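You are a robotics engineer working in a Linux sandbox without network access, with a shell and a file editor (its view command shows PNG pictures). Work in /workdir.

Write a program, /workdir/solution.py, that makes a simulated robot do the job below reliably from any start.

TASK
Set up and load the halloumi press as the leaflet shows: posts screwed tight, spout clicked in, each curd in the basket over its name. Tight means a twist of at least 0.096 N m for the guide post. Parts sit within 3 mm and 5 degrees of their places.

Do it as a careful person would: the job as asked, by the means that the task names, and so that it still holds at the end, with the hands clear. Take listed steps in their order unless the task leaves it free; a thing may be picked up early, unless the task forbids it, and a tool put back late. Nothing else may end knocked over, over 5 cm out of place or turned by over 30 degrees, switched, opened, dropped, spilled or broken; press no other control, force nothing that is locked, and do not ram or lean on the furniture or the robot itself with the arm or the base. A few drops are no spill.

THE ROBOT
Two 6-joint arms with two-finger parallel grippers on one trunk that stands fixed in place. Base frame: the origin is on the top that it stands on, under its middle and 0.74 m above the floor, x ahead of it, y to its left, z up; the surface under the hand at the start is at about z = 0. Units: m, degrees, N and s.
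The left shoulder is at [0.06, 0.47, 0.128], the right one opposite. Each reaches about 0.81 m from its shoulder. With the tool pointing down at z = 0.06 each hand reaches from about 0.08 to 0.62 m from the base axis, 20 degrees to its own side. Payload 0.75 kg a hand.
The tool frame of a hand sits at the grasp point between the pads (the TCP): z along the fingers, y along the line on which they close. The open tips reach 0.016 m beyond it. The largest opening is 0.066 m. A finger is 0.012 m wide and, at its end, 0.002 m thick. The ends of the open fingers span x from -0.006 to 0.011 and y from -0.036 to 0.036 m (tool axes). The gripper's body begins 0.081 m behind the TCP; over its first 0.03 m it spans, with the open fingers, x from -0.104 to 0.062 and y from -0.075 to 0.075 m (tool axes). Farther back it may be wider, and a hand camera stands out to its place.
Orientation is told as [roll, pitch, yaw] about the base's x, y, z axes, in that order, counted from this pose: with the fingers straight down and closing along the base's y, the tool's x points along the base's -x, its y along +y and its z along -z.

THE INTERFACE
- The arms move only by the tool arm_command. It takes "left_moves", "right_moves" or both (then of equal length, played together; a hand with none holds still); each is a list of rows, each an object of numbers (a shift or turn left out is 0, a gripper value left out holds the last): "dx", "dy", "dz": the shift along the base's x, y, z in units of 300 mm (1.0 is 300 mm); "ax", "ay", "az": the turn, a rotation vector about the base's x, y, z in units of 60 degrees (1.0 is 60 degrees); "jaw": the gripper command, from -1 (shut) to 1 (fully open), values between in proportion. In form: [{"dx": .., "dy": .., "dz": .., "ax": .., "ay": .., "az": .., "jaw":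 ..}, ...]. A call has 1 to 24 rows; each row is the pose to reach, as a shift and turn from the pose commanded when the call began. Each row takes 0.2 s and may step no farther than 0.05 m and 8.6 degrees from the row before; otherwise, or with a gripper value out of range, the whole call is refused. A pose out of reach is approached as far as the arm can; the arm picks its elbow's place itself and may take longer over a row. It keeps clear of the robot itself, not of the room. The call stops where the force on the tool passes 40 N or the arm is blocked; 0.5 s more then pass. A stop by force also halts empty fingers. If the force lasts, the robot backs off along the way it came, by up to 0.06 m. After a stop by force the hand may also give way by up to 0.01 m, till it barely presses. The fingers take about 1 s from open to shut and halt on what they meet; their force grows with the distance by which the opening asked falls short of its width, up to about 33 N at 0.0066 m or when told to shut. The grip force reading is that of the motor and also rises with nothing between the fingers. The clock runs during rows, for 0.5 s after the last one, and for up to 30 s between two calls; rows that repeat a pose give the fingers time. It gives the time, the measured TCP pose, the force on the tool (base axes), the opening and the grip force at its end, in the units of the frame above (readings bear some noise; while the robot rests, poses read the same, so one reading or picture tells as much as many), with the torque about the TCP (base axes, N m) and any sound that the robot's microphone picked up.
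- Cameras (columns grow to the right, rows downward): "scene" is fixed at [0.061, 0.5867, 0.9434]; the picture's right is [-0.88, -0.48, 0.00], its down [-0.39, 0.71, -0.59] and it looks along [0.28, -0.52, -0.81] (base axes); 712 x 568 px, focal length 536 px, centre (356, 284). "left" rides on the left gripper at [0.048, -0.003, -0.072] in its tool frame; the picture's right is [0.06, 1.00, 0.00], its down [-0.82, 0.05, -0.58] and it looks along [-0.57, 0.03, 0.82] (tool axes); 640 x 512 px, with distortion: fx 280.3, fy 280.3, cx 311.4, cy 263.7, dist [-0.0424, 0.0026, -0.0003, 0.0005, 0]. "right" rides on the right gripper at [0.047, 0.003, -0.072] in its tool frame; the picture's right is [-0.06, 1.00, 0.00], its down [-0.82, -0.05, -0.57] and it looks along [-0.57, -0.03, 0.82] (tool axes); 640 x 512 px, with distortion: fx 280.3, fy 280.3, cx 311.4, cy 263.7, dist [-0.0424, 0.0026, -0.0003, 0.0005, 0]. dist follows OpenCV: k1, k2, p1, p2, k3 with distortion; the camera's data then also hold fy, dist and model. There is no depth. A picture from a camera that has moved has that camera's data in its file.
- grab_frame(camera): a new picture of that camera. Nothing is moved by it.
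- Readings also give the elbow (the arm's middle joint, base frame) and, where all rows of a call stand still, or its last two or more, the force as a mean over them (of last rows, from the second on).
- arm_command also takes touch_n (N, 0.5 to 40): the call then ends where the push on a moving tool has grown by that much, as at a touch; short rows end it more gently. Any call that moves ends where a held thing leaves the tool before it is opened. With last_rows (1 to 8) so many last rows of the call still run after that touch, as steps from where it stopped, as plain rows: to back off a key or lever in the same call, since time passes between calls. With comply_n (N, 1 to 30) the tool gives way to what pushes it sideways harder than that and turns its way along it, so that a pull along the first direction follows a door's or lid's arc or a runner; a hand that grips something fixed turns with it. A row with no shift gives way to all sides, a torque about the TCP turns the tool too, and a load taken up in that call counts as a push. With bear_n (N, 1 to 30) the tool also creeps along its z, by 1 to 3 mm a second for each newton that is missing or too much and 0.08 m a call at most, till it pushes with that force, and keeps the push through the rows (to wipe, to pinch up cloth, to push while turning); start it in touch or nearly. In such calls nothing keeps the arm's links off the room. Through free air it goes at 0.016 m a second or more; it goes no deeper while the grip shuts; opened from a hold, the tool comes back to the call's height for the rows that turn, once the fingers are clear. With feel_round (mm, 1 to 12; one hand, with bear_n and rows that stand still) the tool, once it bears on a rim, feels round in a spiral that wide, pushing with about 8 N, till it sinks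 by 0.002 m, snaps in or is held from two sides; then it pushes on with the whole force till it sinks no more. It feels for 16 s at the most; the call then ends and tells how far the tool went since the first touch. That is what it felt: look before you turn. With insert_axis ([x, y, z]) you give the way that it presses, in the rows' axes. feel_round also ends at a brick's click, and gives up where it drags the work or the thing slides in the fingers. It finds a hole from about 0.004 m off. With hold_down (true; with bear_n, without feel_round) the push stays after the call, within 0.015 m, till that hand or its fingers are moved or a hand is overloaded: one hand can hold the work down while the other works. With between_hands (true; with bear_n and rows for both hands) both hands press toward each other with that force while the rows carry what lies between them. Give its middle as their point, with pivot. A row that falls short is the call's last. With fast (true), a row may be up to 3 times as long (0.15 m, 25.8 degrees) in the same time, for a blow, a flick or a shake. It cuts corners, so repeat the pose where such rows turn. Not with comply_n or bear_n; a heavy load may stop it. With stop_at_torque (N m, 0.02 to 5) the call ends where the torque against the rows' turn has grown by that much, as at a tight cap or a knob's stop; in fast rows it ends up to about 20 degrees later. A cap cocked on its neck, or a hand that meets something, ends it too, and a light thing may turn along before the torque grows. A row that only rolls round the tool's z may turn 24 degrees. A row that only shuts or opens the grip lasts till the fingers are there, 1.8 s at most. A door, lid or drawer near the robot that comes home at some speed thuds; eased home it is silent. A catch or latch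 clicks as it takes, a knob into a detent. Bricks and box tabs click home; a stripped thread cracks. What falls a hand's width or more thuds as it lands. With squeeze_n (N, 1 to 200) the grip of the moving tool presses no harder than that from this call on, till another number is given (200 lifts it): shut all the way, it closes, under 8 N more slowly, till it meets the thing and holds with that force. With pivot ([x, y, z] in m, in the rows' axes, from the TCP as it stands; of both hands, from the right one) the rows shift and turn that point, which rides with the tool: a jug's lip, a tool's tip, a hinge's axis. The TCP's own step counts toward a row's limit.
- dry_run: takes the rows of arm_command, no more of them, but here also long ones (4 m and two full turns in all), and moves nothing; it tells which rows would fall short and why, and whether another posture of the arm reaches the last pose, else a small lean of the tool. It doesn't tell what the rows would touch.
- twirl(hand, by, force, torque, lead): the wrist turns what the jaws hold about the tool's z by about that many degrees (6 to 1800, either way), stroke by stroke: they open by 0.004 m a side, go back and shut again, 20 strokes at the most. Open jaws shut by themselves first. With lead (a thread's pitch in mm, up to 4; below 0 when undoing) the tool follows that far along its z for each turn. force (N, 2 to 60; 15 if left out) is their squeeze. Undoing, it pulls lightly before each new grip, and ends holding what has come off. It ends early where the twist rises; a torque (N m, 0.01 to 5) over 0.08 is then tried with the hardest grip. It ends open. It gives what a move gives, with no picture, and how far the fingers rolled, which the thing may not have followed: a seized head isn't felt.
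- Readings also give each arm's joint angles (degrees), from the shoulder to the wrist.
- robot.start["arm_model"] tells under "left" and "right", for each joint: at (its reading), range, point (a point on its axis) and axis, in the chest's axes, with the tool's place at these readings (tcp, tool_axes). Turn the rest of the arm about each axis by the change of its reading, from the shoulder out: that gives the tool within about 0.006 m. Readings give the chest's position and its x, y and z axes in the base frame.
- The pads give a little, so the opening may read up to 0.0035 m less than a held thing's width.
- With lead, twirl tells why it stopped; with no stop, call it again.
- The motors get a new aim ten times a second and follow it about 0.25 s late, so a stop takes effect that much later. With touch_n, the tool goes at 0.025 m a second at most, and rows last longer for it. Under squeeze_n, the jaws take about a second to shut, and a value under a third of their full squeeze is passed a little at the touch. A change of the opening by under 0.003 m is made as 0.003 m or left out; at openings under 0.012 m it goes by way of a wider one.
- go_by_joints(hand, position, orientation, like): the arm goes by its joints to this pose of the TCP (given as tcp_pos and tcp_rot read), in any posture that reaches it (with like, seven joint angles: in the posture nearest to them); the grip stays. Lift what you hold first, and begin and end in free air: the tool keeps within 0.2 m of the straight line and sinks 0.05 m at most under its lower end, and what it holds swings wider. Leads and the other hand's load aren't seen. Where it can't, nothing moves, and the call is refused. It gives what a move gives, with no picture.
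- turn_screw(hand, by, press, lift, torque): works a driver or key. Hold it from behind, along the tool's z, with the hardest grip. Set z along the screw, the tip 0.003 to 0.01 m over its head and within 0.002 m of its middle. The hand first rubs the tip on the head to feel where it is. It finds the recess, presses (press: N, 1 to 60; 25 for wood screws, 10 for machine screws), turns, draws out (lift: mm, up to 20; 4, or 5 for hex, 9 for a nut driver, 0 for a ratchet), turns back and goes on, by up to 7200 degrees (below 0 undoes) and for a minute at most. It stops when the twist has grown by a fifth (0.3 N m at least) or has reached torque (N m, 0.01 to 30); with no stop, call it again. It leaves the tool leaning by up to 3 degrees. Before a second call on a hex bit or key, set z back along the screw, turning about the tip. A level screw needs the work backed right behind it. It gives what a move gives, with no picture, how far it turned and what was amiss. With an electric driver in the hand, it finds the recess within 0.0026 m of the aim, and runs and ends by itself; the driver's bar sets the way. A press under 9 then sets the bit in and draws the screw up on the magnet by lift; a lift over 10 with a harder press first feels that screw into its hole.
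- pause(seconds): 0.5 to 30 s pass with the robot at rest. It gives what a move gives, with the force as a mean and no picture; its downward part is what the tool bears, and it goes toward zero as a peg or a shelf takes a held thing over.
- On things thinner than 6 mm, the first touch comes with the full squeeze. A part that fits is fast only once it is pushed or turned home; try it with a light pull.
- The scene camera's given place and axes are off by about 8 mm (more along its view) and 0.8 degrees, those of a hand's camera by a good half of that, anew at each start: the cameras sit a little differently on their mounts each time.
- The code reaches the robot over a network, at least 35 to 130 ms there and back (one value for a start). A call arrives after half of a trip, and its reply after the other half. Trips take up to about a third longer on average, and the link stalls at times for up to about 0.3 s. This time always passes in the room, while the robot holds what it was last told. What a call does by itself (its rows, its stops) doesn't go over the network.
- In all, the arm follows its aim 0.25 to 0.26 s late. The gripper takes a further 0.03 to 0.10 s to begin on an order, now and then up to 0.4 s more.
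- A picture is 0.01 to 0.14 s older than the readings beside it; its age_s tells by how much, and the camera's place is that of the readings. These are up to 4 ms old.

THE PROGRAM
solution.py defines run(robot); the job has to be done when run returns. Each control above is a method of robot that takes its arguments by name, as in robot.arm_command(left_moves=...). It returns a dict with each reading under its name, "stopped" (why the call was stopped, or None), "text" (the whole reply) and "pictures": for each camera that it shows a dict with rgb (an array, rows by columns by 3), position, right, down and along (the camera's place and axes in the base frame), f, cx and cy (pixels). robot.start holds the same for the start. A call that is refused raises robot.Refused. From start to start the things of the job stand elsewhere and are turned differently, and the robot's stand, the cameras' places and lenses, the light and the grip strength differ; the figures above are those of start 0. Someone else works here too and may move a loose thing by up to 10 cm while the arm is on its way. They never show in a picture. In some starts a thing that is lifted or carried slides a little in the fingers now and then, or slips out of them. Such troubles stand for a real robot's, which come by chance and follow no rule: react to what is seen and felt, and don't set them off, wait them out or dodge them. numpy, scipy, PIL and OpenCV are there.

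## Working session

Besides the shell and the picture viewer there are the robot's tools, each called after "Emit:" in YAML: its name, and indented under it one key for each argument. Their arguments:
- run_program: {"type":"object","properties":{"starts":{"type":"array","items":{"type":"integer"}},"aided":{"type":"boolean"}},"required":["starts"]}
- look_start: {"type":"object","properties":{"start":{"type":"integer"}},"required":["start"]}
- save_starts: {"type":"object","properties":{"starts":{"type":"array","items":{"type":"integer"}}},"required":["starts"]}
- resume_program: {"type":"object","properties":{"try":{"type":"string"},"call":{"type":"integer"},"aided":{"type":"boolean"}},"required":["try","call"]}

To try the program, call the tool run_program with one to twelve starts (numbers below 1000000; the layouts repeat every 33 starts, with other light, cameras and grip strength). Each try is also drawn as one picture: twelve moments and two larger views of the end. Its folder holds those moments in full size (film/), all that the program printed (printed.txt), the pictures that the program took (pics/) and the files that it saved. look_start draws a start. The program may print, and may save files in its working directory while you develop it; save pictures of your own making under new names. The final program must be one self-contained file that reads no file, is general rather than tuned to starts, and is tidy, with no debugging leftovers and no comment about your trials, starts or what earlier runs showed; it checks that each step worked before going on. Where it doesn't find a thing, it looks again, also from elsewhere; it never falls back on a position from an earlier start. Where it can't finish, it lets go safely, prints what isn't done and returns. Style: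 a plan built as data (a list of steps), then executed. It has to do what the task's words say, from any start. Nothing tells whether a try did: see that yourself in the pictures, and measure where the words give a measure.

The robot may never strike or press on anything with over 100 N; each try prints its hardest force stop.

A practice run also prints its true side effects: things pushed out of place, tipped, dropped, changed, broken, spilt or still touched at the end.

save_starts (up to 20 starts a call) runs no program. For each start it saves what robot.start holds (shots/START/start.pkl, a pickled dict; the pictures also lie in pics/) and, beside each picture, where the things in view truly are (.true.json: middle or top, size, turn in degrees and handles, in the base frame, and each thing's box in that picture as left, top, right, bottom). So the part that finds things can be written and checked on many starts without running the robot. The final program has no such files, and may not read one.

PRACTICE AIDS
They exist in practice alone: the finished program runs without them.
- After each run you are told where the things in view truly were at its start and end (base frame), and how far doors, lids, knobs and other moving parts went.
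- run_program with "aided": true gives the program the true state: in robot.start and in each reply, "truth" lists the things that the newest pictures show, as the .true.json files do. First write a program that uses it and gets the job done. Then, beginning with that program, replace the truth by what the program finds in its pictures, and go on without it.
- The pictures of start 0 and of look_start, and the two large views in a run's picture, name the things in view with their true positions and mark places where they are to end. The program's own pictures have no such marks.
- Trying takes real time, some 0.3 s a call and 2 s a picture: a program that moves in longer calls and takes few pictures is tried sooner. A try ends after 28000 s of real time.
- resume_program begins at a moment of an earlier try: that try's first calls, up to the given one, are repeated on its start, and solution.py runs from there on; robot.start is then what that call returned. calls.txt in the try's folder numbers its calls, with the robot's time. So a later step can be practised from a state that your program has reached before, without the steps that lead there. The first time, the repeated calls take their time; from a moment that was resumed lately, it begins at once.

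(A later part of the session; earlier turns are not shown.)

```bash
cd /workdir && cat src/f_finding.py
```

```text
# -------------------------------------------------------------------- finding

@dataclass
class Looks:
    """How a kind of thing rests on the table and shows from above."""
    count: int
    rest: np.ndarray
    levels: tuple
    yaws: np.ndarray
    play: dict
    tints: list


def yaws_of(step, span=360):
    return np.arange(0, span, step) * DEG


def resting(kind, pitch, roll=0):
    """The pose in which the kind rests on the table when it is tipped over by so many degrees."""
    T = pose(rotation=about_y(pitch * DEG) @ about_x(roll * DEG))
    return shifted(T, -apply(T, np.vstack(SHAPES[kind].lofts))[:, 2].min() * UP)


TIPPINGS = {"post": [(93.9,)], "cup": [(85.8,), (180,)], "spout": [(-90,), (175,), (0, 90), (0, -90)],
            "basket": [(83.5,), (180,)], "curd": [(85,), (180,)], "follower": [(123.7,), (180,)],
            "beam": [(90,)], "weight": [(90,)]}
RESTS = {kind: [pose(), *[resting(kind, *angles) for angles in tippings]] for kind, tippings in TIPPINGS.items()}
CURD_TINTS = {"plain": (0.5, -0.23, -0.31), "mint": (0.45, -0.29, -0.08), "chilli": (0.35, 0.03, -0.02)}
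LOOKS = {
    "board": Looks(1, pose(), (88, 10), yaws_of(3), dict(x=8, y=8, yaw=3), [(0.17, 0, 0.08)]),
    "leaflet": Looks(1, pose(), (4,), np.arange(-30, 31, 3) * DEG, dict(x=8, y=30, yaw=3), [(0.5, -0.23, -0.31)]),
    "slate": Looks(1, pose(), (4,), yaws_of(3, 180), dict(x=8, y=6, yaw=3), [(-0.25, -0.25, -0.38)]),
    "beam": Looks(1, pose(), (15,), yaws_of(3, 180), dict(x=5, y=8, yaw=2), [(-0.2, 0.04, -0.14)]),
    "curd": Looks(4, pose(), (45,), yaws_of(360), dict(x=5, y=5), list(CURD_TINTS.values())),
    "cup": Looks(1, pose(), (45,), yaws_of(360), dict(x=5, y=5), [(-0.1, -0.2, -0.3)]),
    "weight": Looks(2, pose(), (32,), yaws_of(360), dict(x=5, y=5), [(-0.55, -0.18, -0.29)]),
    "basket": Looks(4, pose(), (32,), yaws_of(360), dict(x=5, y=5), [(-0.3, -0.09, 0.1)]),
    "follower": Looks(4, pose(), (10, 32), yaws_of(360), dict(x=5, y=5), [(0.22, -0.05, 0.05)]),
    "post": Looks(2, RESTS["post"][1], (15,), yaws_of(6), dict(x=8, y=5, z=1, pitch=1, yaw=5), [(0.0, 0.02, 0.18)]),
    "spout": Looks(1, pose(), (10,), yaws_of(10), dict(x=5, y=5, yaw=8),
                   [(-0.5, 0.36, 0.2), (-0.2, 0.25, 0.1), (0.3, 0.15, 0.0), (0.45, -0.15, -0.2)]),
}
UNEVEN = dict(z=4, roll=14, pitch=14)
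TINT_SPREAD = np.array([0.3, 0.08, 0.1], np.float32)
FLOORS = (2, 10, DECK + 3)
TRUST = (0, 0.55, 0.8, 1)
CELL = 2.5 * MM
SCENERY = ("board", "leaflet", "slate")
LEAST_MERIT = {"leaflet": 0.2, "slate": 0.3, "board": 0.3, "spout": 0.65}
TABLE_TOP = np.array([[-0.05, -0.72], [0.84, 0.72]])


def likeness(tint, kinds):
    """From 0 to 1: how like one of these tints, and how unlike the table's, each tint is."""
    own, table = [np.min([(((tint - np.float32(kind)) / TINT_SPREAD) ** 2).sum(-1) for kind in group], 0)
                  for group in (kinds, [(-0.15, 0, 0), (0.1, 0, 0)])]
    return (table + 0.2) / (table + 0.6) / (1 + own / 4) ** 2


def learn_table_tint(arm, views):
    grid = np.stack(np.meshgrid(np.arange(0.1, 0.7, 0.02), np.arange(-0.6, 0.6, 0.02), [0.0]), -1)[:, :, 0]
    tints = []
    for view in views:
        pixels, shown = view.shows(grid)
        tints.append(view.tint(pixels)[shown & (norm(grid - view.eye) < 0.5)])
    arm.table_tint = arm.table_tint + np.median(np.vstack(tints), 0)


class TopView:
    """The pictures laid over each other on level planes, in which only edges at that height coincide."""

    def __init__(self, views, area, screens=()):
        self.views, self.corner, self.screens, self.levels = views, area[0], screens, {}
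        self.grid = np.stack(np.meshgrid(*[np.arange(*ends, CELL) for ends in area.T]), -1)

    def shadow(self, view, height):
        """Where the screens hide the plane at this height."""
        mask = np.zeros(self.grid.shape[:2], np.uint8)
        for screen in self.screens:
            for loft in screen.shape.lofts:
                corners = apply(screen.pose, loft) - view.eye
                depth = view.eye[2] - height
                if corners[:, 2].max() > -depth:
                    cast = view.eye[:2] + corners[:, :2] * depth / (-corners[:, 2:]).clip(0.02, depth)
                    cv2.fillConvexPoly(mask, cv2.convexHull(((cast - self.corner) / CELL).astype(np.int32)), 1)
        return mask > 0

    def level(self, millimetres):
        """The mean tint, and the mean edge strength as a vector of twice the edge's angle."""
        if millimetres not in self.levels:
            points = np.dstack([self.grid, np.full(self.grid.shape[:2], millimetres * MM)]).astype(np.float32)
            sums = np.zeros((*points.shape[:2], 6), np.float32)
            for view in self.views:
                pixels, shown = view.shows(points)
                rays = (view.eye - points).astype(np.float32)
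                shown &= ~self.shadow(view, millimetres * MM)
                weight = shown * (rays[..., 2] / (rays ** 2).sum(2) ** 1.5) ** 2
                colour = view.sample(pixels)
                dx, dy = [cv2.Sobel(colour, -1, *axis, scale=0.125) / (colour[..., :1] + 30)
                          for axis in ((1, 0), (0, 1))]
                edge = np.dstack([(dx * dx - dy * dy).sum(2), 2 * (dx * dy).sum(2)])
                edge /= norm(edge)[..., None] + 0.03 ** 2
                sums += np.dstack([view.tint(pixels), edge, np.ones_like(weight)]) * weight[..., None]
            means = sums[..., :5] / (sums[..., 5:] + 1)
            self.levels[millimetres] = means[..., :3], cv2.GaussianBlur(means[..., 3:], (0, 0), 0.8)
        return self.levels[millimetres]

    def candidates(self, kind, count, looks, floor=0):
        """The poses at which the kind's outline and tint match best, on a floor so many millimetres high."""
        shape, rest = SHAPES[kind], looks.rest
        facing = shape.normals @ rest[2, :3] > 0.05
        shown = (facing[:, 0] != facing[:, 1]) | (shape.crease & facing.any(1))
        points, tangents = apply(rest, shape.points[shown]), shape.tangents[shown] @ rest[:3, :3].T
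        gaps = np.abs(points[:, 2:] - np.array(looks.levels) * MM)
        shown = (gaps.min(1) < 9 * MM) & (np.abs(tangents[:, 2]) < 0.7)
        points, tangents, tier = points[shown], tangents[shown], gaps.argmin(1)[shown]
        skin = apply(rest, shape.skin)
        skin = skin[np.abs(skin[:, 2] - looks.levels[0] * MM) < 25 * MM]
        middle = skin.mean(0) * [1, 1, 0]
        half = int(norm((np.vstack([points, skin]) - middle)[:, :2]).max() / CELL) + 2

        def correlate(image, places, weights, yaw):
            kernel = np.zeros((2 * half + 1, 2 * half + 1), np.float32)
            cells = np.rint((places - middle) @ about_z(yaw).T / CELL).astype(int) + half
            np.add.at(kernel, (cells[:, 1], cells[:, 0]), weights)
            return cv2.filter2D(image, -1, kernel, borderType=cv2.BORDER_CONSTANT)

        tint = likeness(self.level(floor + looks.levels[0])[0], looks.tints)
        maps = [self.level(floor + height)[1] for height in looks.levels]
        best, best_yaw = np.zeros((2, *tint.shape))
        for yaw in looks.yaws:
            angles = 2 * (np.arctan2(tangents[:, 1], tangents[:, 0]) + yaw) + np.pi
            edges = sum(correlate(maps[k][..., i], points[tier == k], wave(angles[tier == k]), yaw)
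                        for k in range(len(maps)) for i, wave in enumerate((np.cos, np.sin)))
            score = edges / len(points) * (0.2 + correlate(tint, skin, 1 / len(skin), yaw))
            best, best_yaw = np.maximum(best, score), np.where(score > best, yaw, best_yaw)
        poses = []
        for _ in range(count):
            cell = np.unravel_index(best.argmax(), best.shape)
            for flip in (0, np.pi)[:1 + (len(looks.yaws) > 1 and shape.radius < 0.1)]:
                spot = pose((*self.grid[cell], floor * MM), about_z(best_yaw[cell] + flip))
                poses.append(spot @ shifted(rest, -middle))
            best[norm(self.grid - self.grid[cell]) < 0.02] = 0
        return poses


def nearest_views(views, point, count):
    shown = [view for view in views if view.shows(point[None, None])[1].all()]
    return sorted(shown, key=lambda view: norm(view.eye - point))[:count]


def tints_of(thing, views, others=()):
    """Tints of the thing's skin where the pictures show it."""
    skin = apply(thing.pose, thing.shape.skin[::1 + len(thing.shape.skin) // 400])
    tints = [np.zeros((0, 3))]
    for view in views:
        pixels, shown = view.shows(skin[None])
        shown &= ~view.hidden(skin, [(body.shape, body.pose) for body in (thing, *others)])
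        tints.append(view.tint(pixels)[shown])
    return np.vstack(tints)


def merit_of(thing, found, views, others):
    """How well a fitted thing matches the pictures, by the share of its edges that was found and by its tint."""
    tints = tints_of(thing, views, others)
    return found * (0.7 + likeness(tints, LOOKS[thing.kind].tints).mean()) if len(tints) else 0.0


def flavour_of(curd, views, others):
    _, red, yellow = tints_of(curd, nearest_views(views, curd.centre, 4), others).T
    if len(red) == 0:
        return curd.flavour
    return "mint" if np.percentile(yellow - red, 80) > 0.16 else "chilli" if np.percentile(red, 80) > 0.03 else "plain"


def name_patch(board, y):
    """A grid of points over the name under the ring at y."""
    across, up = np.meshgrid(np.sign(y) * NAME_Y[abs(y)] + np.arange(-21, 21, 0.5), np.arange(66, 79, 0.5))
    return apply(board.pose, np.dstack([np.full(up.shape, FRONT), across, up]) * MM)


def redness_of_ink(patch, view):
    """How much redder the letters in the patch are than the wood round them."""
    tints = view.tint(view.project(patch)).reshape(-1, 3)
    dark, light = np.array_split(tints[tints[:, 0].argsort()], 4)[::3]
    ink = dark.mean(0) - light.mean(0)
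    return ink[1] / max(-ink[0], 0.2)


def share_on_slate(kind, T, others):
    """How much of the thing's underside lies over the slate."""
    skin = apply(T, SHAPES[kind].skin)
    underside = skin[skin[:, 2] < skin[:, 2].min() + 8 * MM]
    half = SHAPES["slate"].skin.max(0) + 2 * MM
    return max([np.mean((np.abs(apply(inverse(slate.pose), underside)) < half)[:, :2].all(1))
                for slate in others if slate.kind == "slate"], default=0.0)


def fit_near(kind, T, views, play, others):
    """The thing fitted to the pictures within the play round this pose, and how well it matches them."""
    shape = SHAPES[kind]
    views = nearest_views(views, apply(T, shape.centre), 8 if shape.radius > 0.1 else 4)
    spread = spread_of(**play, axes=about_z(heading(T @ inverse(LOOKS[kind].rest))), pivot=T[:3, :3] @ shape.centre)
    T = search(shape, T, views, spread, others)
    T, found = refine(shape, T, views, T, spread / 2, others)
    thing = Thing(kind, T)
    return thing, merit_of(thing, found, views, others)


def overlaps(thing, other):
    """Whether the two would take up much the same place, as seen from above."""
    apart = norm(thing.centre - other.centre) > thing.shape.radius + other.shape.radius
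    if apart or "slate" in (thing.kind, other.kind):
        return False
    small, large = sorted((thing, other), key=lambda body: body.shape.radius)
    gaps = cKDTree(apply(large.pose, large.shape.skin)[:, :2]).query(apply(small.pose, small.shape.skin)[:, :2])[0]
    return np.mean(gaps < 3 * MM) > 0.4


def find_things(views, wanted, known):
    """Looks for the wanted numbers of each kind among the known things. Gives those that it is sure of."""
    screens = [thing for thing in known if thing.kind in SCENERY]
    top, fits, found = TopView(views, TABLE_TOP, screens), [], []
    for kind, count in wanted.items():
        for T in top.candidates(kind, count + 4, LOOKS[kind]):
            share = share_on_slate(kind, T, screens)
            play = LOOKS[kind].play | (UNEVEN if 0 < share < 0.65 else {})
            fits.append(fit_near(kind, shifted(T, SLATE_TOP * MM * min(1, 2 * share) * UP), views, play, screens))
    for thing, merit in sorted(fits, key=lambda fit: -fit[1]):
        taken = sum(other.kind == thing.kind for other in found) == wanted[thing.kind]
        likely = merit > LEAST_MERIT.get(thing.kind, 0.45)
        if likely and not taken and not any(overlaps(thing, other) for other in known + found):
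            found.append(thing)
    for curd in (thing for thing in found if thing.kind == "curd"):
        curd.flavour = flavour_of(curd, views, [other for other in known + found if other is not curd])
    return found


def looks_at_rest(kind, rest):
    """How the kind shows from above when it rests like this."""
    if np.allclose(rest, LOOKS[kind].rest):
        return LOOKS[kind]
    top, turns = int(apply(rest, SHAPES[kind].skin)[:, 2].max() / MM), Thing(kind, rest).turns
    return replace(LOOKS[kind], rest=rest, levels=range(top - 3, 0, -12), yaws=yaws_of(6 if turns else 360),
                   play=dict(x=6, y=6, yaw=5 * turns))


def find_stray(thing, views, known, middle, reach):
    """The best fit, and its merit, of a thing that was moved or fell: at its last pose, or in any rest on the table
    or the board within the reach round the middle. It counts for less if few pictures show it,
    or if they show another flavour."""
    kind, screens = thing.kind, [other for other in known if other.kind in SCENERY]
    board = next(other for other in screens if other.kind == "board")
    top = TopView(views, (middle[:2] + [[-reach], [reach]]).clip(*TABLE_TOP), screens)
    fits = [fit_near(kind, thing.pose, views, dict(x=6, y=6, yaw=4 * thing.turns) | UNEVEN, known)]
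    for rest, floor in itertools.product(RESTS[kind], FLOORS):
        looks = looks_at_rest(kind, rest)
        for T in top.candidates(kind, 3, looks, floor):
            on_board = (np.abs(apply(inverse(board.pose), Thing(kind, T).centre))[:2] < DECK_HALF).all()
            if on_board == (floor > DECK):
                fit = fit_near(kind, T, views, looks.play | UNEVEN, known)
                fits += [fit] * (not any(overlaps(fit[0], other) for other in known if other is not board))
    fits = [(fit, merit * TRUST[len(nearest_views(views, fit.centre, 3))]
             * (0.5 if thing.flavour and thing.flavour != flavour_of(fit, views, known) else 1)) for fit, merit in fits]
    return max(fits, key=lambda fit: fit[1])
```

```bash
cd /workdir && cat src/g_planning.py
```

```text
# ------------------------------------------------------------------- planning

STEEP, FROM_ABOVE, FROM_AFAR, ALL_ROUND = range(-32, 33, 8), range(-32, 57, 8), range(40, 69, 4), range(-180, 180, 6)


@dataclass
class Hold:
    """A point of a thing that the pads close on, so far from the fingertips, with the tool headed and tilted in
    one of these ways, and swayed about the thing's x. The fingers come to it open by the gap beyond its width.
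    Only a hold that goes all round serves a thing that is tipped over, and only a final one puts it in its place."""
    point: tuple
    width: float
    depth: float
    yaws: tuple = (0,)
    cost: float = 0.0
    gap: float = 22.0
    sway: float = 0.0
    tilts: range = FROM_ABOVE
    final: bool = True


@dataclass
class Handling:
    """Squeeze and weight are in newtons. The gates are the heights over its place, in millimetres, at which
    the thing has to be well aimed, and it may come to rest by the slack above its place. It comes down at a slant
    along its own x, and looks alike in so many turns. Where its place doesn't guide it, the hand has to centre it.
    Its goal follows the part below it by a share of that one's offset. From the height of its plunge it goes down
    in one stroke, since small steps would shake what it rides on."""
    holds: list
    squeeze: float
    weight: float
    gates: tuple
    slack: float = 2.5
    slant: float = 0.0
    symmetry: int = 48
    guided: bool = True
    follows: float = 0.0
    plunge: float = 0.0


ANY_YAW = tuple(range(0, 360, 15))
FULL_SQUEEZE = 200
HANDLING = {
    "post": Handling([Hold((0, 0, 45), 18, 7, tilts=ALL_ROUND), Hold((0, 0, 75), 18, 7, cost=0.5, tilts=ALL_ROUND),
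                      *[Hold((0, 0, z), 18, 5, cost=3, gap=12, tilts=ALL_ROUND, final=z < 100) for z in (32, 65, 100)]],
                     FULL_SQUEEZE, 1.0, (14,), 8),
    "cup": Handling([Hold((0, 0, 41), 50, 12)], 10, 0.6, (10,)),
    "spout": Handling([Hold((12, 0, 13), 23.6, 5, (0, 180), tilts=STEEP),
                       *[Hold((12, 0, 13), 23.6, 5, (0, 180), 3, 11, sway, final=False)
                         for sway in (0, -10, 10, -20, 20)]],
                      FULL_SQUEEZE, 0.2, (24.5, 9.5), 3.1, 0.11, 1),
    "basket": Handling([Hold((0, 0, 32), 56, 12)], 12, 0.2, (9,), guided=False),
    "curd": Handling([Hold((0, 0, 42.5), 48, 5)], 4, 0.7, (38,), guided=False, follows=0.5),
    "follower": Handling([Hold((0, 0, 23), 17.5, 9)], 20, 0.15, (5,), guided=False, follows=0.5),
    "beam": Handling([*[Hold((0, y, 12), 36, 7, (90, 270), abs(y) / 30) for y in (-40, -20, 0, 20, 40)],
                      *[Hold((0, y, 38), 12, 14, ANY_YAW, 3) for y in (-PEG_Y, PEG_Y)]],
                     FULL_SQUEEZE, 1.2, (53,), 4.5, symmetry=2),
    "weight": Handling([Hold((0, 0, 22), 50, 12)], FULL_SQUEEZE, 4.0, (44,), 3, follows=1, plunge=33),
}
righting = functools.partial(Hold, tilts=ALL_ROUND, final=False)
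RIGHTING_HOLDS = {
    "post": [],
    "cup": [righting((0, 0, 22), 49.5, 10)],
    "spout": [righting((14, 0, 8), 23.6, 4, (0, 180)),
              *[righting((16, y, 8), 16, 4, (0, 180), sway=90) for y in (-10, 10)]],
    "basket": [righting((0, 0, 18), 54, 10)],
    "curd": [righting((0, 0, 23), 46, 10)],
    "follower": [righting((0, 0, 24), 17.5, 5, gap=38, final=True), righting((0, 0, 4), 47, 8, final=True)],
    "beam": [righting((0, y, 32), 12, 10, (0, 180)) for y in (-PEG_Y, PEG_Y)],
    "weight": [righting((0, 0, 15), 50, 10)],
}
FINGERTIP = np.array([2.5, 0, 16.5]) * MM
LIFT, HOVER, STANDOFF, CRUISING_HEIGHT = 25 * MM, 10 * MM, 58 * MM, 62 * MM
EASY_LOW = np.array([-100, -70, 62, -70, 40, -135]) * DEG
EASY_HIGH = np.array([100, 55, 150, 70, 105, 135]) * DEG
MARGINS = (2, 5, 10, 18, 30)
FINGER_CROWDING = np.array([np.inf, 5, 1, 0.3, 0.1, 0])
BODY_CROWDING = np.array([np.inf, np.inf, 4, 1.2, 0.3, 0])
FOREARM = np.array([(0, 0, -45), (35, 0, -25), (-35, 0, -25), (0, 35, -25), (0, -35, -25)]) * MM
NO_CARGO = np.zeros((0, 3))
PARKED = (-15, 0.25, 0.3, 0, 0, 0)
WAYS_OUT = np.array([(0, 0, 40), (30, 0, 15), (-30, 0, 15), (0, 30, 15), (0, -30, 15)]) * MM
RISES = np.outer([50, 90, 130, 170, 230], UP) * MM
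EASY_RADIUS = 0.45
COST_OF_A_LEG = 4
STROKE_STEP, STROKE_OPENING, STROKE_PINCH = 5, 38 * MM, np.array([0, 0, 7]) * MM


def stance(arm, inward, radius, height, tilt, sway, roll):
    """Joint angles of a pose that is given round the arm's own base, alike for both arms."""
    side = SIDE[arm.hand]
    outward = about_z(-side * inward * DEG)
    axes = outward @ about_x(side * sway * DEG) @ tool_axes(0, tilt * DEG) @ about_z(side * roll * DEG)
    return backward(arm.shoulder, pose(arm.shoulder * [1, 1, 0] + outward @ [radius, 0, height], axes))


def strain(q):
    """0 for an easy posture, more toward the joints' limits, and endless beyond them."""
    share = np.maximum((EASY_LOW - q) / (EASY_LOW - JOINT_LOW), (q - EASY_HIGH) / (JOINT_HIGH - EASY_HIGH)).clip(0)
    return np.where(share < 1, 3 * share ** 2, np.inf).sum(-1)


def standoff(T):
    return shifted(T, STANDOFF * unit(UP - T[..., :3, 2]))


def hand_points(opening):
    """The skin of the fingers and that of the rest of the gripper, in the tool's axes."""
    fingers = np.vstack([shape.skin + [0, side * opening / 2, 0] for side, shape in FINGERS.items()])
    blade = fingers[:, 2] > -40 * MM
    return fingers[blade], np.vstack([fingers[~blade][::3], GRIPPER_BODY.skin])


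class Relief:
    """Height maps of all that stands on the table, each widened by one of the margins."""
    CORNER, SIZE = np.array([-0.15, -1.0]), np.array([1050, 2000])

    def __init__(self, things):
        skin = np.vstack([FIXTURES.skin, *[apply(thing.pose, thing.shape.skin) for thing in things]])
        heights = np.zeros(self.SIZE, np.int16)
        np.maximum.at(heights.reshape(-1), self.cells(skin), np.rint(skin[:, 2] / MM).astype(np.int16))
        heights[int((TABLE_TOP[1, 0] - self.CORNER[0]) / MM):] = 2000
        self.layers = []
        for margin, step in zip(MARGINS, np.diff([0, *MARGINS])):
            heights = cv2.dilate(heights, cv2.getStructuringElement(cv2.MORPH_ELLIPSE, (2 * step + 1,) * 2))
            self.layers.append(heights.reshape(-1) + margin // 2)

    def cells(self, points):
        x, y = [((points[..., i] - self.CORNER[i]) / MM).astype(int).clip(0, self.SIZE[i] - 1) for i in (0, 1)]
        return x * self.SIZE[1] + y

    def room(self, points):
        """How many of the margins each set of points keeps."""
        cells, heights = self.cells(points), points[..., 2] / MM
        row, column = np.nonzero(heights < self.layers[-1][cells])
        kept = sum(heights[row, column] >= layer[cells[row, column]] for layer in self.layers)
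        room = np.full(len(points), len(MARGINS))
        np.minimum.at(room, row, kept)
        return room

    def crowding(self, arm, q, opening, cargo=NO_CARGO):
        """The cost of how near each posture brings the arm and its cargo to anything."""
        T, joints, _ = forward(arm.shoulder, q)
        fingers, body = hand_points(opening)
        forearm = np.linspace(joints[:, 2], joints[:, 4], 12, axis=1)[:, :, None] + FOREARM
        body = np.concatenate([apply(T, body), forearm.reshape(len(q), -1, 3)], 1)
        return FINGER_CROWDING[self.room(apply(T, np.vstack([fingers, cargo])))] + BODY_CROWDING[self.room(body)]

    def add_crowding(self, costs, arm, q, opening):
        """Adds to the costs that are finite the crowding of their postures, and their nearness to shunned ones."""
        for shunned in arm.shunned:
            costs += 8 * (1 - np.abs(q - shunned).max(1) / (15 * DEG)).clip(0)
        finite = np.flatnonzero(np.isfinite(costs))
        for batch in np.split(finite, range(100, len(finite), 100)) if len(finite) else ():
            costs[batch] += self.crowding(arm, q[batch], opening)


@dataclass
class Grasp:
    """The tool's pose in the thing's frame, and the point of the tool at which the pads touch."""
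    tool: np.ndarray
    pinch: np.ndarray
    opening: float
    hold: Hold


@functools.cache
def grasps_of(kind, tipped):
    """For each of the kind's holds, and for one with the very fingertips that reaches farther,
    the grasps in which only the pads touch it."""
    skin, holds, groups = cKDTree(SHAPES[kind].skin), HANDLING[kind].holds, []
    reaching = replace(holds[0], depth=5, cost=2, tilts=FROM_AFAR, final=False)

    def clear(tool, opening):
        gaps = [skin.query(apply(tool, part), distance_upper_bound=0.01)[0].min() for part in hand_points(opening)]
        return gaps[0] > 2 * MM and gaps[1] > 7 * MM

    for hold in holds + (RIGHTING_HOLDS[kind] if tipped else [reaching]):
        pinch, opening, grasps = FINGERTIP - hold.depth * MM * UP, min((hold.width + hold.gap) * MM, WIDEST), []
        for yaw, tilt in itertools.product(hold.yaws, hold.tilts):
            axes = about_x(hold.sway * DEG) @ tool_axes(yaw * DEG, tilt * DEG)
            tool = pose(np.array(hold.point) * MM, axes) @ pose(-pinch)
            if clear(tool, opening) and clear(tool, min(opening, (hold.width + 22) * MM)):
                grasps.append(Grasp(tool, pinch, opening, hold))
        groups.append(grasps)
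    return [grasps for grasps in groups if grasps]


def grasp_costs(arm, kind, groups, T, relief, rise):
    """For each of these grasps of a thing at T: its cost, and the best turn for it about the thing's own axis."""
    count, costs = HANDLING[kind].symmetry, []
    spins = pose(rotation=about_z(np.arange(count) * 2 * np.pi / count))
    for grasps in groups:
        hold = grasps[0].hold
        tools = (T @ spins @ np.array([grasp.tool for grasp in grasps])[:, None]).reshape(-1, 4, 4)
        q = backward(arm.shoulder, np.stack([tools, shifted(tools, rise * UP), standoff(tools)]))
        cost = strain(q).max(0) + (lean(-tools) / (40 * DEG)) ** 2 + (tools[:, 2, 1] / 0.25) ** 2 + hold.cost / 2
        unsuited = Thing(kind, T).tipped and hold.tilts != ALL_ROUND
        cost[(np.ptp(q, axis=0).max(1) > 60 * DEG) | (cost > 15) | unsuited] = np.inf
        for postures in q[::2]:
            relief.add_crowding(cost, arm, postures, grasps[0].opening)
        costs.append(cost.reshape(len(grasps), count))
    costs = np.vstack(costs)
    return costs.min(1), spins[costs.argmin(1)]


@dataclass
class Leg:
    """One carry: the arm takes the thing with this grasp and sets it down at the target."""
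    arm: Arm
    grasp: Grasp
    target: np.ndarray
    final: bool
    cost: float


def free_spots(thing, relief, most=36):
    """Poses at which the thing may be set down on the way, with the most room round it. An upright one stays so."""
    kind = thing.kind
    rests = [pose(rotation=about_z(yaw)) @ rest for rest in (RESTS[kind] if thing.tipped else [pose()])
             for yaw in yaws_of(45 if Thing(kind, rest).turns else 360)]
    rests = [shifted(rest, -apply(rest, SHAPES[kind].centre) * [1, 1, 0]) for rest in rests]
    grid = np.stack(np.meshgrid(np.arange(0.06, 0.7, 0.015), np.arange(-0.5, 0.5, 0.015), [0.0]), -1).reshape(-1, 3)
    awkward = np.abs(grid[:, 1]) + 0.5 * np.abs(grid[:, 0] - 0.2)
    spots = []
    for rest in rests:
        outline = apply(rest, SHAPES[kind].skin[::1 + len(SHAPES[kind].skin) // 200]) * [1, 1, 0]
        cost = BODY_CROWDING[relief.room(grid[:, None] + outline + 15 * MM * UP)] + 4 * awkward
        cost[relief.room(grid[:, None] + outline + 4 * MM * UP) < 2] = np.inf
        for _ in range(max(most // len(rests), 8)):
            if np.isfinite(cost.min()):
                spots.append(shifted(rest, grid[cost.argmin()]))
                cost[norm(grid - grid[cost.argmin()]) < 0.06] = np.inf
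    return spots


def first_leg(arms, thing, goal, relief, spots=()):
    """The first carry of the cheapest way to the goal, straight or over some of the spots."""
    kind, poses, groups = thing.kind, [goal, thing.pose, *spots], grasps_of(thing.kind, thing.tipped)
    grasps = [(arm, grasp) for arm in arms for group in groups for grasp in group]
    rises = [HANDLING[kind].gates[0] * MM + HOVER] + [LIFT] * (len(poses) - 1)
    costs, spins = zip(*[map(np.concatenate, zip(*[grasp_costs(arm, kind, groups, T, relief, rise) for arm in arms]))
                         for T, rise in zip(poses, rises)])
    costs = np.array(costs)
    costs[0, [not grasp.hold.final for _, grasp in grasps]] = np.inf
    legs = np.array([(cost + costs).min(1) for cost in costs])
    total, towards = sparse.csgraph.dijkstra(legs + COST_OF_A_LEG, indices=0, return_predecessors=True)
    if not np.isfinite(total[1]):
        return Leg(None, None, None, False, np.inf)
    stop = towards[1]
    best = (costs[1] + costs[stop]).argmin()
    arm, grasp = grasps[best]
    return Leg(arm, replace(grasp, tool=spins[1][best] @ grasp.tool),
               poses[stop] @ spins[stop][best] @ inverse(spins[1][best]), stop == 0, total[1])


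def ways_down(leg, spots, relief):
    """Carries that take the leg's thing, as it now lies in the fingers, to one of the spots; the cheapest first."""
    legs, grasp = [], replace(leg.grasp, tool=inverse(leg.arm.held))
    for spot in spots:
        (cost,), (spin,) = grasp_costs(leg.arm, leg.arm.cargo.kind, [[grasp]], spot, relief, LIFT)
        legs += [replace(leg, target=spot @ spin, final=False, cost=cost)] * bool(np.isfinite(cost))
    return sorted(legs, key=lambda way: way.cost)


def best_stroke(arms, axis, relief):
    """The arm, the tool's poses round the upright post and their pinch, for the best clockwise stroke."""
    options, steps = [], len(yaws_of(STROKE_STEP))
    spins = pose(rotation=about_z(-yaws_of(STROKE_STEP)))
    for arm, height, tilt in itertools.product(arms, (60, 85, 105), range(-60, 61, 10)):
        stroke = spins @ pose(height * MM * UP, tool_axes(0, tilt * DEG)) @ pose(-STROKE_PINCH)
        q = backward(arm.shoulder, axis @ stroke)
        cost = strain(q) + (tilt / 50) ** 2 + abs(height - 85) / 100
        cost += 0.2 * strain(backward(arm.shoulder, standoff(axis @ stroke)))
        cost[np.abs(q - np.roll(q, 1, 0)).max(1) > 3 * STROKE_STEP * DEG] = np.inf
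        relief.add_crowding(cost, arm, q, STROKE_OPENING)
        for sweep in (40, 60, 80, 100, 120, 160, 200, 240):
            windows = (np.arange(steps)[:, None] + np.arange(sweep // STROKE_STEP + 1)) % steps
            worst = cost[windows].max(1)
            options.append((worst.min() + 400 / sweep, arm, stroke[windows[worst.argmin()]]))
    cost, arm, stroke = min(options, key=lambda option: option[0])
    if not np.isfinite(cost):
        raise Trouble("no hand can turn the post")
    return arm, stroke


def waypoints(arm, ends):
    """The two end postures, and others that a route between them may pass: beside and over them, or drawn in."""
    tools, parked = arm.tool_at(ends), stance(arm, *PARKED)
    outward = (tools[:, :3, 3] - arm.shoulder) * [1, 1, 0]
    drawn_in = RISES[::2, None] + EASY_RADIUS * unit(outward) - outward
    raised = np.array([*[shifted(tools, shift) for shift in (*WAYS_OUT, *RISES, *drawn_in)], standoff(tools)])
    stops = [*backward(arm.shoulder, raised, np.minimum(ends[:, 2], 45 * DEG)),
             [np.r_[q[0], parked[1:5], q[5]] for q in ends]]
    return np.vstack([ends, np.vstack(stops).clip(JOINT_LOW, JOINT_HIGH)])


def route(arm, goal, relief):
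    """Stretches of joint angles that lead from the arm's posture to the goal, clear of everything,
    with a load kept low and level. A goal that can't be reached is shunned."""
    stops, cargo = waypoints(arm, np.array([arm.q, goal])), arm.cargo_skin
    lengths = np.abs((stops[:, None] - stops) * [1, 1, 1, 0.5, 0.5, 0.3]).max(2)
    costs, paths = lengths + 0.15, {}
    ways_out = [{0, 2 + 2 * i} for i in range(len(WAYS_OUT))]
    while True:
        total, towards = sparse.csgraph.dijkstra(costs, indices=1, return_predecessors=True)
        if not np.isfinite(total[0]):
            arm.shunned.append(goal)
            raise Trouble(f"the {arm.hand} arm has no clear way")
        chain = [0]
        while chain[-1] != 1:
            chain.append(towards[chain[-1]])
        links = list(zip(chain, chain[1:]))
        if all(link in paths for link in links):
            return [paths[link] for link in links]
        for a, b in set(links) - set(paths):
            paths[a, b] = np.linspace(stops[a], stops[b], 4 + int(lengths[a, b] / (1.2 * DEG)))
            paths[b, a] = paths[a, b][::-1]
            tools = arm.tool_at(paths[a, b])
            heights = apply(tools[1:], np.vstack([FINGERTIP, cargo]))[..., 2].min(1)
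            toll = 20 * norm(np.diff(tools[:, :2, 3], axis=0)) @ (heights < CRUISING_HEIGHT)
            if arm.cargo:
                tipping = lean(tools @ arm.held).max() - lean(arm.tool_at(stops[:2]) @ arm.held).max()
                toll += 60 * np.mean(heights ** 2) * lengths[a, b] + (max(tipping, 0) / (14 * DEG)) ** 2
            crowding = relief.crowding(arm, paths[a, b][1:-1], arm.opening, cargo)
            toll += crowding.clip(0, 30 if {a, b} in ways_out else np.inf).sum()
            costs[a, b] = costs[b, a] = costs[a, b] + toll


def viewpoints(arms, points, relief, count, distance, facing=UP):
    """Arms and postures from which the points are seen, from that side and in several directions."""
    rng, middle, options = np.random.default_rng(0), points.mean(0), []
    for arm in arms if count else ():
        draws = rng.uniform([-180, 0, -180, 2, -25, 0.8], [180, 70, 180, 20, 25, 1.4], (4000, 6))
        yaw, tilt, roll, down, aside, reach = draws.T
        axes = tool_axes(yaw * DEG, tilt * DEG) @ about_z(roll * DEG)
        sight = axes @ about_y(-down * DEG) @ about_x(aside * DEG) @ UP
        eyes = middle - sight * distance * reach[:, None]
        q = backward(arm.shoulder, pose(eyes - axes @ arm.mount[:3, 3], axes))
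        cost = strain(q) + 2 * reach + 0.5 / (-sight @ facing).clip(1e-3) ** 2 + (aside / 30) ** 2
        best = cost.argsort()[:300]
        q, sight, eyes, cost = q[best], sight[best], eyes[best], cost[best]
        rays = points + (eyes[:, None] - points) * np.linspace(0.08, 1, 40)[:, None, None, None]
        cost += 10 * (rays[..., 2] / MM < relief.layers[0][relief.cells(rays)]).any(0).mean(1)
        relief.add_crowding(cost, arm, q, WIDEST)
        options += zip(cost, [arm] * len(q), q, sight)
    chosen = []
    for _ in range(count):
        def cost_of(option):
            return option[0] + sum(4 * max(0, 1 - norm(option[3] - other[3]) / 0.6) for other in chosen)
        chosen.append(min(options, key=cost_of))
    return sorted([(arm, q) for cost, arm, q, _ in chosen if np.isfinite(cost)], key=lambda option: option[0].hand)
```

```bash
cd /workdir && sed -n 1,330p src/h_workshop.py
```

```text
# -------------------------------------------------------------------- looking

SURVEY = [(-15, 0.26, 0.28, -8, 0, 25), (-15, 0.40, 0.26, 8, -20, -20), (0, 0.47, 0.24, 10, 0, 0),
          (20, 0.46, 0.25, 8, 18, 25), (17, 0.37, 0.27, 0, 0, -60), (17, 0.24, 0.32, 0, 22, 0),
          (45, 0.25, 0.28, -12, 0, -25), (49, 0.38, 0.29, 12, -22, 15), (45, 0.52, 0.28, 24, 0, -15),
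          (70, 0.47, 0.26, 10, 15, 0), (75, 0.38, 0.25, -5, 0, 60), (85, 0.27, 0.29, -5, -18, 0)]
PATCHES = np.array([(x, y, 0.03) for x in (0.15, 0.4, 0.65) for y in (-0.5, -0.25, 0, 0.25, 0.5)])
PATCH = np.array([(x, y, 0) for x in (-0.1, 0, 0.1) for y in (-0.1, 0, 0.1)])
NEARBY = dict(x=5, y=5, z=3, yaw=4)
ASKEW = dict(x=4, y=4, z=4, roll=5, pitch=5, yaw=2)
PERCHED = dict(x=7, y=7, z=7, roll=12, pitch=12, yaw=4)
FIT_DOUBT = dict(x=1.5, y=1.5, z=1.5, roll=0.5, pitch=0.5, yaw=1.5)


class Table:
    """The two arms, and what their cameras have shown of the things on the table."""

    def __init__(self, robot):
        self.arms, self.things, self.names = [Arm(robot, hand) for hand in HANDS], [], {}

    def all_of(self, kind):
        return [thing for thing in self.things if thing.kind == kind]

    def others(self, thing):
        return [other for other in self.things if other is not thing and not other.lost]

    def loose_beside(self, thing, within):
        """The loose parts that come so near to the thing, as seen from above; the nearest first."""
        skin = cKDTree(thing.marks[:, :2])
        gaps = {other: skin.query(other.marks[:, :2])[0].min() for other in self.others(thing)
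                if other.kind in HANDLING and not other.placed}
        return sorted((other for other in gaps if gaps[other] < within), key=gaps.get)

    def relief(self, without=None):
        return Relief([thing for thing in self.things if thing is not without])

    @property
    def board(self):
        return self.all_of("board")[0]

    def go(self, arm, goal):
        for path in route(arm, goal, self.relief(arm.cargo)):
            arm.follow(path)

    def park(self, arm):
        if np.abs(arm.q - stance(arm, *PARKED)).max() > 8 * DEG:
            self.go(arm, stance(arm, *PARKED))

    def travel(self, arm, goal):
        """Parks the other arm and takes this one to these joint angles."""
        self.park(self.arms[arm is self.arms[0]])
        self.go(arm, goal)

    def look_at(self, points, count, distance, facing=UP):
        """Pictures of the points from up to so many sides."""
        views = []
        for arm, q in viewpoints(self.arms, points, self.relief(), count, distance, facing):
            with contextlib.suppress(Trouble):
                self.travel(arm, q)
                if arm.jaw < WIDEST:
                    arm.grip(WIDEST)
                views.append(arm.look())
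        if not views:
            raise Trouble("no hand can get a look")
        return views

    def look_over(self, swing):
        """Pictures of the whole table from above, taken with the waists swung so many degrees inward."""
        views = []
        for arm in self.arms:
            arm.follow(np.linspace(arm.q, stance(arm, *PARKED)))
        for arm in self.arms:
            for inward, *place in SURVEY:
                arm.follow(np.linspace(arm.q, stance(arm, inward + swing, *place)))
                views.append(arm.look())
            arm.follow(np.linspace(arm.q, stance(arm, *PARKED)))
        return views

    def level(self, views):
        """Sets the arms' height by the board, whose edges tell it better than the grain of the table does."""
        with contextlib.suppress(Trouble):
            self.move_board(self.board_shift(nearest_views(views, self.board.centre, 8), x=4, y=4, z=5))
        error = self.board.pose[2, 3] * UP
        self.move_board(pose(-error))
        for arm in self.arms:
            arm.shoulder = arm.shoulder - error
        for view in views:
            view.locate()

    def survey(self):
        """Calibrates the arms by pictures of the table and finds all the things."""
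        views = []
        for swing in (0, -9):
            views += self.look_over(swing)
            if calibrate(self.arms, views) < 0.6:
                for arm in self.arms:
                    learn_table_tint(arm, [view for view in views if view.arm is arm])
                self.things = find_things(views, dict.fromkeys(SCENERY, 1), [])
                if self.all_of("board") and self.all_of("leaflet"):
                    break
        else:
            raise Defeat("the board and the leaflet can't be made out")
        self.level(views)
        self.things += find_things(views, {kind: LOOKS[kind].count for kind in HANDLING}, self.things)
        for kind in HANDLING:
            for _ in range(LOOKS[kind].count - len(self.all_of(kind))):
                self.things.append(Thing(kind, self.board.pose, lost=True))
                self.find_again(self.things[-1])
        self.locate_board()

    def read_name_pair(self, pair, count):
        """Reads two names on the board's front by the colour of their letters."""
        patches = {y: name_patch(self.board, y) for y in pair}
        points = np.vstack([patch[::12, ::20].reshape(-1, 3) for patch in patches.values()])
        front, bodies = -self.board.pose[:3, 0], [(thing.shape, thing.pose) for thing in self.others(None)]
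        views = self.look_at(points, count, 0.16, front)
        for y, patch in patches.items():
            inks = [redness_of_ink(patch, view) for view in views if view.shows(patch)[1].all()
                    and view.hidden(patch[::6, ::6].reshape(-1, 3) + front * MM, bodies).mean() < 0.15]
            if inks:
                self.names[y] = "chilli" if np.mean(inks) > 0.25 else "mint" if np.mean(inks) < -0.2 else "plain"

    def read_names(self):
        """Reads the names, and looks again at them and at the curds till the two agree."""
        curds = self.all_of("curd")
        for count in (1, 3, 5):
            for pair in (RING_Y[:2], RING_Y[2:]):
                self.read_name_pair(pair, count)
            for curd in curds if count > 1 else ():
                curd.flavour = flavour_of(curd, self.look_at(curd.marks, count - 1, 0.16), self.others(curd))
            if sorted(self.names.values()) == sorted(curd.flavour for curd in curds):
                return
        raise Defeat("the names don't match the curds that are seen")

    def find_again(self, thing):
        """Looks for a lost thing round its last place and then all over the table, and closely at what seems to be it.
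        Loose things beside it, which it may have knocked, are checked too."""
        last, best, others = replace(thing), (None, 0.5, []), self.others(thing)
        for middle in [last.centre, *PATCHES[norm(PATCHES - last.centre).argsort()]]:
            with contextlib.suppress(Trouble):
                hint, merit = find_stray(last, self.look_at(middle + PATCH, 6, 0.24), others, middle, 0.2)
                if merit > 0.35:
                    thing.pose = hint.pose
                    views = self.look_at(hint.marks, 4, 0.15 + 0.5 * hint.shape.radius)
                    fit = find_stray(thing, views, others, hint.centre, hint.shape.radius + 0.04)
                    best = max(best, (*fit, views), key=lambda option: option[1])
            found, merit, views = best
            thing.pose = (found or last).pose
            if merit > 0.64:
                break
        if not found:
            raise Defeat(f"a {thing.kind} isn't found")
        thing.lost, thing.placed = False, last.placed and bool(norm(found.centre - last.centre) < 15 * MM)
        for other in self.loose_beside(thing, 30 * MM):
            other.lost = not self.refit(other, views, [NEARBY])

    def find_the_lost(self):
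        """Looks for all lost things, and then for those that were missed beside them."""
        for thing in self.things + self.things:
            if thing.lost:
                self.find_again(thing)

    def refit(self, thing, views, plays, least=0.5):
        """Fits the thing anew within those plays, if it then has at least that merit. Tells whether it has."""
        others = self.others(thing)
        frame = dict(axes=about_z(heading(thing.pose)), pivot=thing.pose[:3, :3] @ thing.shape.centre)
        doubt, *plays = [spread_of(**play | dict(yaw=play["yaw"] * thing.turns), **frame)
                         for play in ({name: FIT_DOUBT[name] for name in plays[0]}, *plays)]
        T, found = best_fit(thing.shape, thing.pose, views, doubt, plays, others)
        if merit_of(Thing(thing.kind, T), found, views, others) < least:
            return False
        thing.pose = T
        return True

    def built(self, without=None):
        """The board and the parts on it."""
        return [self.board] + [thing for thing in self.others(without) if thing.placed]

    def clarity(self, arm, tool):
        """How many edge samples of the board a picture from there would show, past the arm's cargo,
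        that tell the board's place in the direction in which they tell it least."""
        view, shape, T = copy.copy(arm.view), Assembly(self.built()), self.board.pose
        view.stand_at(tool)
        index = view.outline(shape, T, [replace(arm.cargo, pose=tool @ arm.held)])
        slopes = unit(view.across(apply(T, shape.points[index]), shape.tangents[index] @ T[:3, :3].T)[2])
        return np.linalg.eigvalsh(slopes.T @ slopes)[0]

    def board_shift(self, views, without=None, **play):
        """How far from its known pose these pictures show the board, with the parts on it."""
        board, parts, play = self.board, self.built(without), play or dict(x=5, y=5, z=3)
        pivot = np.mean([view.tool[:3, 3] for view in views], 0) - board.pose[:3, 3]
        loose = [thing for thing in self.others(None) if thing not in parts]
        T, found = best_fit(Assembly(parts), board.pose, views, spread_of(1.5, 1.5, 1.5, 0.1, 0.1, 0.3, pivot=pivot),
                            [spread_of(**play, pivot=pivot)], loose)
        if found < 0.45:
            raise Trouble("the board isn't where it was")
        return T @ inverse(board.pose)

    def move_board(self, shift):
        """Moves the board's pose, and those of the parts on it, by the shift. The board stays level."""
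        before, moved = self.board.pose, shift @ self.board.pose
        self.board.pose = pose(moved[:3, 3], about_z(heading(moved)))
        for thing in self.things:
            if thing.placed:
                thing.pose = self.board.pose @ inverse(before) @ thing.pose

    def locate_board(self):
        """Looks at the board from end to end, for it may have been pushed; in need, from farther off."""
        views = []
        for y in (STUD_Y, -STUD_Y):
            points = np.array([(x, y * share, DECK + 5) for x in (FRONT, -FRONT) for share in (0, 0.5, 1.1)]) * MM
            views += self.look_at(apply(self.board.pose, points), 1, 0.2)
        try:
            self.move_board(self.board_shift(views, x=20, y=20, yaw=6))
        except Trouble:
            views += self.look_at(self.board.centre + PATCH, 4, 0.3)
            for found in find_things(views, {"board": 1}, []):
                self.move_board(found.pose @ inverse(self.board.pose))
        self.move_board(self.board_shift(views, x=3, y=3, z=2, yaw=1))


# ------------------------------------------------------------------- handling

SLIDES = [dict(x=4, z=4, pitch=10), dict(x=5, y=2, z=5, roll=5, pitch=10, yaw=5), dict(x=14, z=14, pitch=30)]
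COMPASS = about_z(np.array([0, 180, 60, 240, 120, 300]) * DEG)[..., 0]
DODGES = np.vstack([np.zeros((2, 3)), 1.5 * COMPASS, 3 * COMPASS]) * MM
VANTAGES = [np.r_[(50 * way + 20 * UP) * MM, 20 * DEG * axis] for way in COMPASS for axis in (0 * UP, *COMPASS)]
CLEAR_ENOUGH = 2.5
TIGHT = 0.096
MOST_TURNING = 9 * 360
HARDEST_PRESS = 50


class Hands(Table):
    """What the hands do with the things.

    While fingers are round a thing, busy holds their arm and the opening that frees it.
    While a thing is off its support, carried holds its leg and a copy of it as it stood.
    """

    def __init__(self, robot):
        super().__init__(robot)
        self.busy, self.carried = None, None

    def fit_in_hand(self, leg, view):
        """Finds how the held thing lies in the fingers, where it may have slid."""
        arm, thing = leg.arm, leg.arm.cargo
        frame = dict(axes=arm.tool[:3, :3], pivot=apply(arm.tool, leg.grasp.pinch) - thing.pose[:3, 3])
        T, found = best_fit(thing.shape, thing.pose, [view], spread_of(1, 0.5, 1, 0.3, 0.4, 0.3, **frame),
                            [spread_of(**slide, **frame) for slide in SLIDES], self.others(thing))
        if found > 0.55:
            thing.pose = T
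            arm.hold(thing)
        if not arm.holding or (leg.final and found <= 0.55):
            arm.balk(f"the {thing.kind} isn't seen in its fingers")

    def sight(self, arm, thing):
        """Checks from where the hand is that the thing is still there, and corrects its pose."""
        thing.lost = not self.refit(thing, [arm.look()], [NEARBY], 0.35 if thing.placed else 0.5)
        if thing.lost:
            raise Trouble(f"the {thing.kind} isn't where it was")
        return thing.pose

    def approach(self, arm, T, opening):
        self.travel(arm, backward(arm.shoulder, standoff(T)))
        arm.grip(opening, squeeze_n=FULL_SQUEEZE)

    def close_on(self, arm, thing, width):
        arm.grip(0, squeeze_n=HANDLING[thing.kind].squeeze)
        thing.lost = not -3.5 * MM < arm.opening - width < 2 * MM
        if thing.lost:
            raise Trouble(f"the fingers didn't close on the {thing.kind}")

    def take(self, thing, leg):
        arm, grasp, handling = leg.arm, leg.grasp, HANDLING[thing.kind]
        self.approach(arm, thing.pose @ grasp.tool, grasp.opening)
        T = self.sight(arm, thing) @ grasp.tool
        near = nudged(T, 0.42 * twist_between(T, standoff(T)))
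        self.busy = arm, grasp.opening
        arm.glide(near, 0.5)
        arm.settle(near, grasp.pinch)
        T = self.sight(arm, thing) @ grasp.tool
        arm.glide(shifted(T, 1.5 * MM * UP), 0.25)
        arm.settle(T, grasp.pinch, MM)
        self.close_on(arm, thing, grasp.hold.width * MM)
        self.carried = leg, replace(thing)
        arm.hold(thing)
        arm.held[1, 3] -= apply(arm.held @ grasp.tool, grasp.pinch)[1]
        rise = handling.gates[0] * MM + HOVER if thing.placed else LIFT
        arm.load, arm.clicked, thing.placed = handling.weight, False, False
        arm.glide(shifted(arm.tool, rise * UP), 0.3)
        self.fit_in_hand(leg, arm.look())

    def lower(self, arm, seat, way, foot, end, arc):
        """Lowers the tool in small, well centred steps till it is so far above the seat, or is held up.
        Gives its height."""
        handling = HANDLING[arm.cargo.kind]
        height = aim = -arm.miss(seat, foot)[2]
        while height > end + 0.7 * MM:
            if aim > end and height < handling.plunge * MM:
                aim = end - MM
                arm.glide(shifted(seat, aim * way), 0.15, free=False)
            else:
                aim = max(aim - 4 * MM, end) if aim > end else aim - 2 * MM
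                for _ in range(3 if aim > end else 1):
                    arm.inch(shifted(seat, aim * way), foot, arc, free=False)
                    if norm(arm.miss(shifted(seat, aim * way), foot)[:2]) < 0.9 * MM:
                        break
            before, height = height, -arm.miss(seat, foot)[2]
            lag = 4.5 + 0.6 * handling.weight * (height > handling.slack * MM) + 3.5 * (before - height > 0.8 * MM)
            if height - aim > lag * MM:
                break
        return height

    def sight_from_aside(self, arm, hover):
        """The board's shift, as seen from a pose near the hover that shows more of it."""
        tools = np.array([nudged(hover, twist) for twist in VANTAGES])
        q = backward(arm.shoulder, tools)
        costs = strain(q) + np.abs(q - backward(arm.shoulder, hover)).max(1) / (10 * DEG)
        costs += self.relief(arm.cargo).crowding(arm, q, arm.opening, arm.cargo_skin)
        costs += [20 / (1 + self.clarity(arm, tool)) for tool in tools]
        self.travel(arm, q[costs.argmin()] if np.isfinite(costs.min()) else backward(arm.shoulder, hover))
        return self.board_shift([arm.look()])

    def descend(self, leg, target, gates, way):
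        """Takes the held thing down through the gates to the target. Tells whether it got there."""
        arm, handling = leg.arm, HANDLING[leg.arm.cargo.kind]
        seat, foot, arc = target @ inverse(arm.held), arm.held[:3, 3], min(1.2 * DEG, 1.2 * MM / arm.cargo.shape.radius)
```

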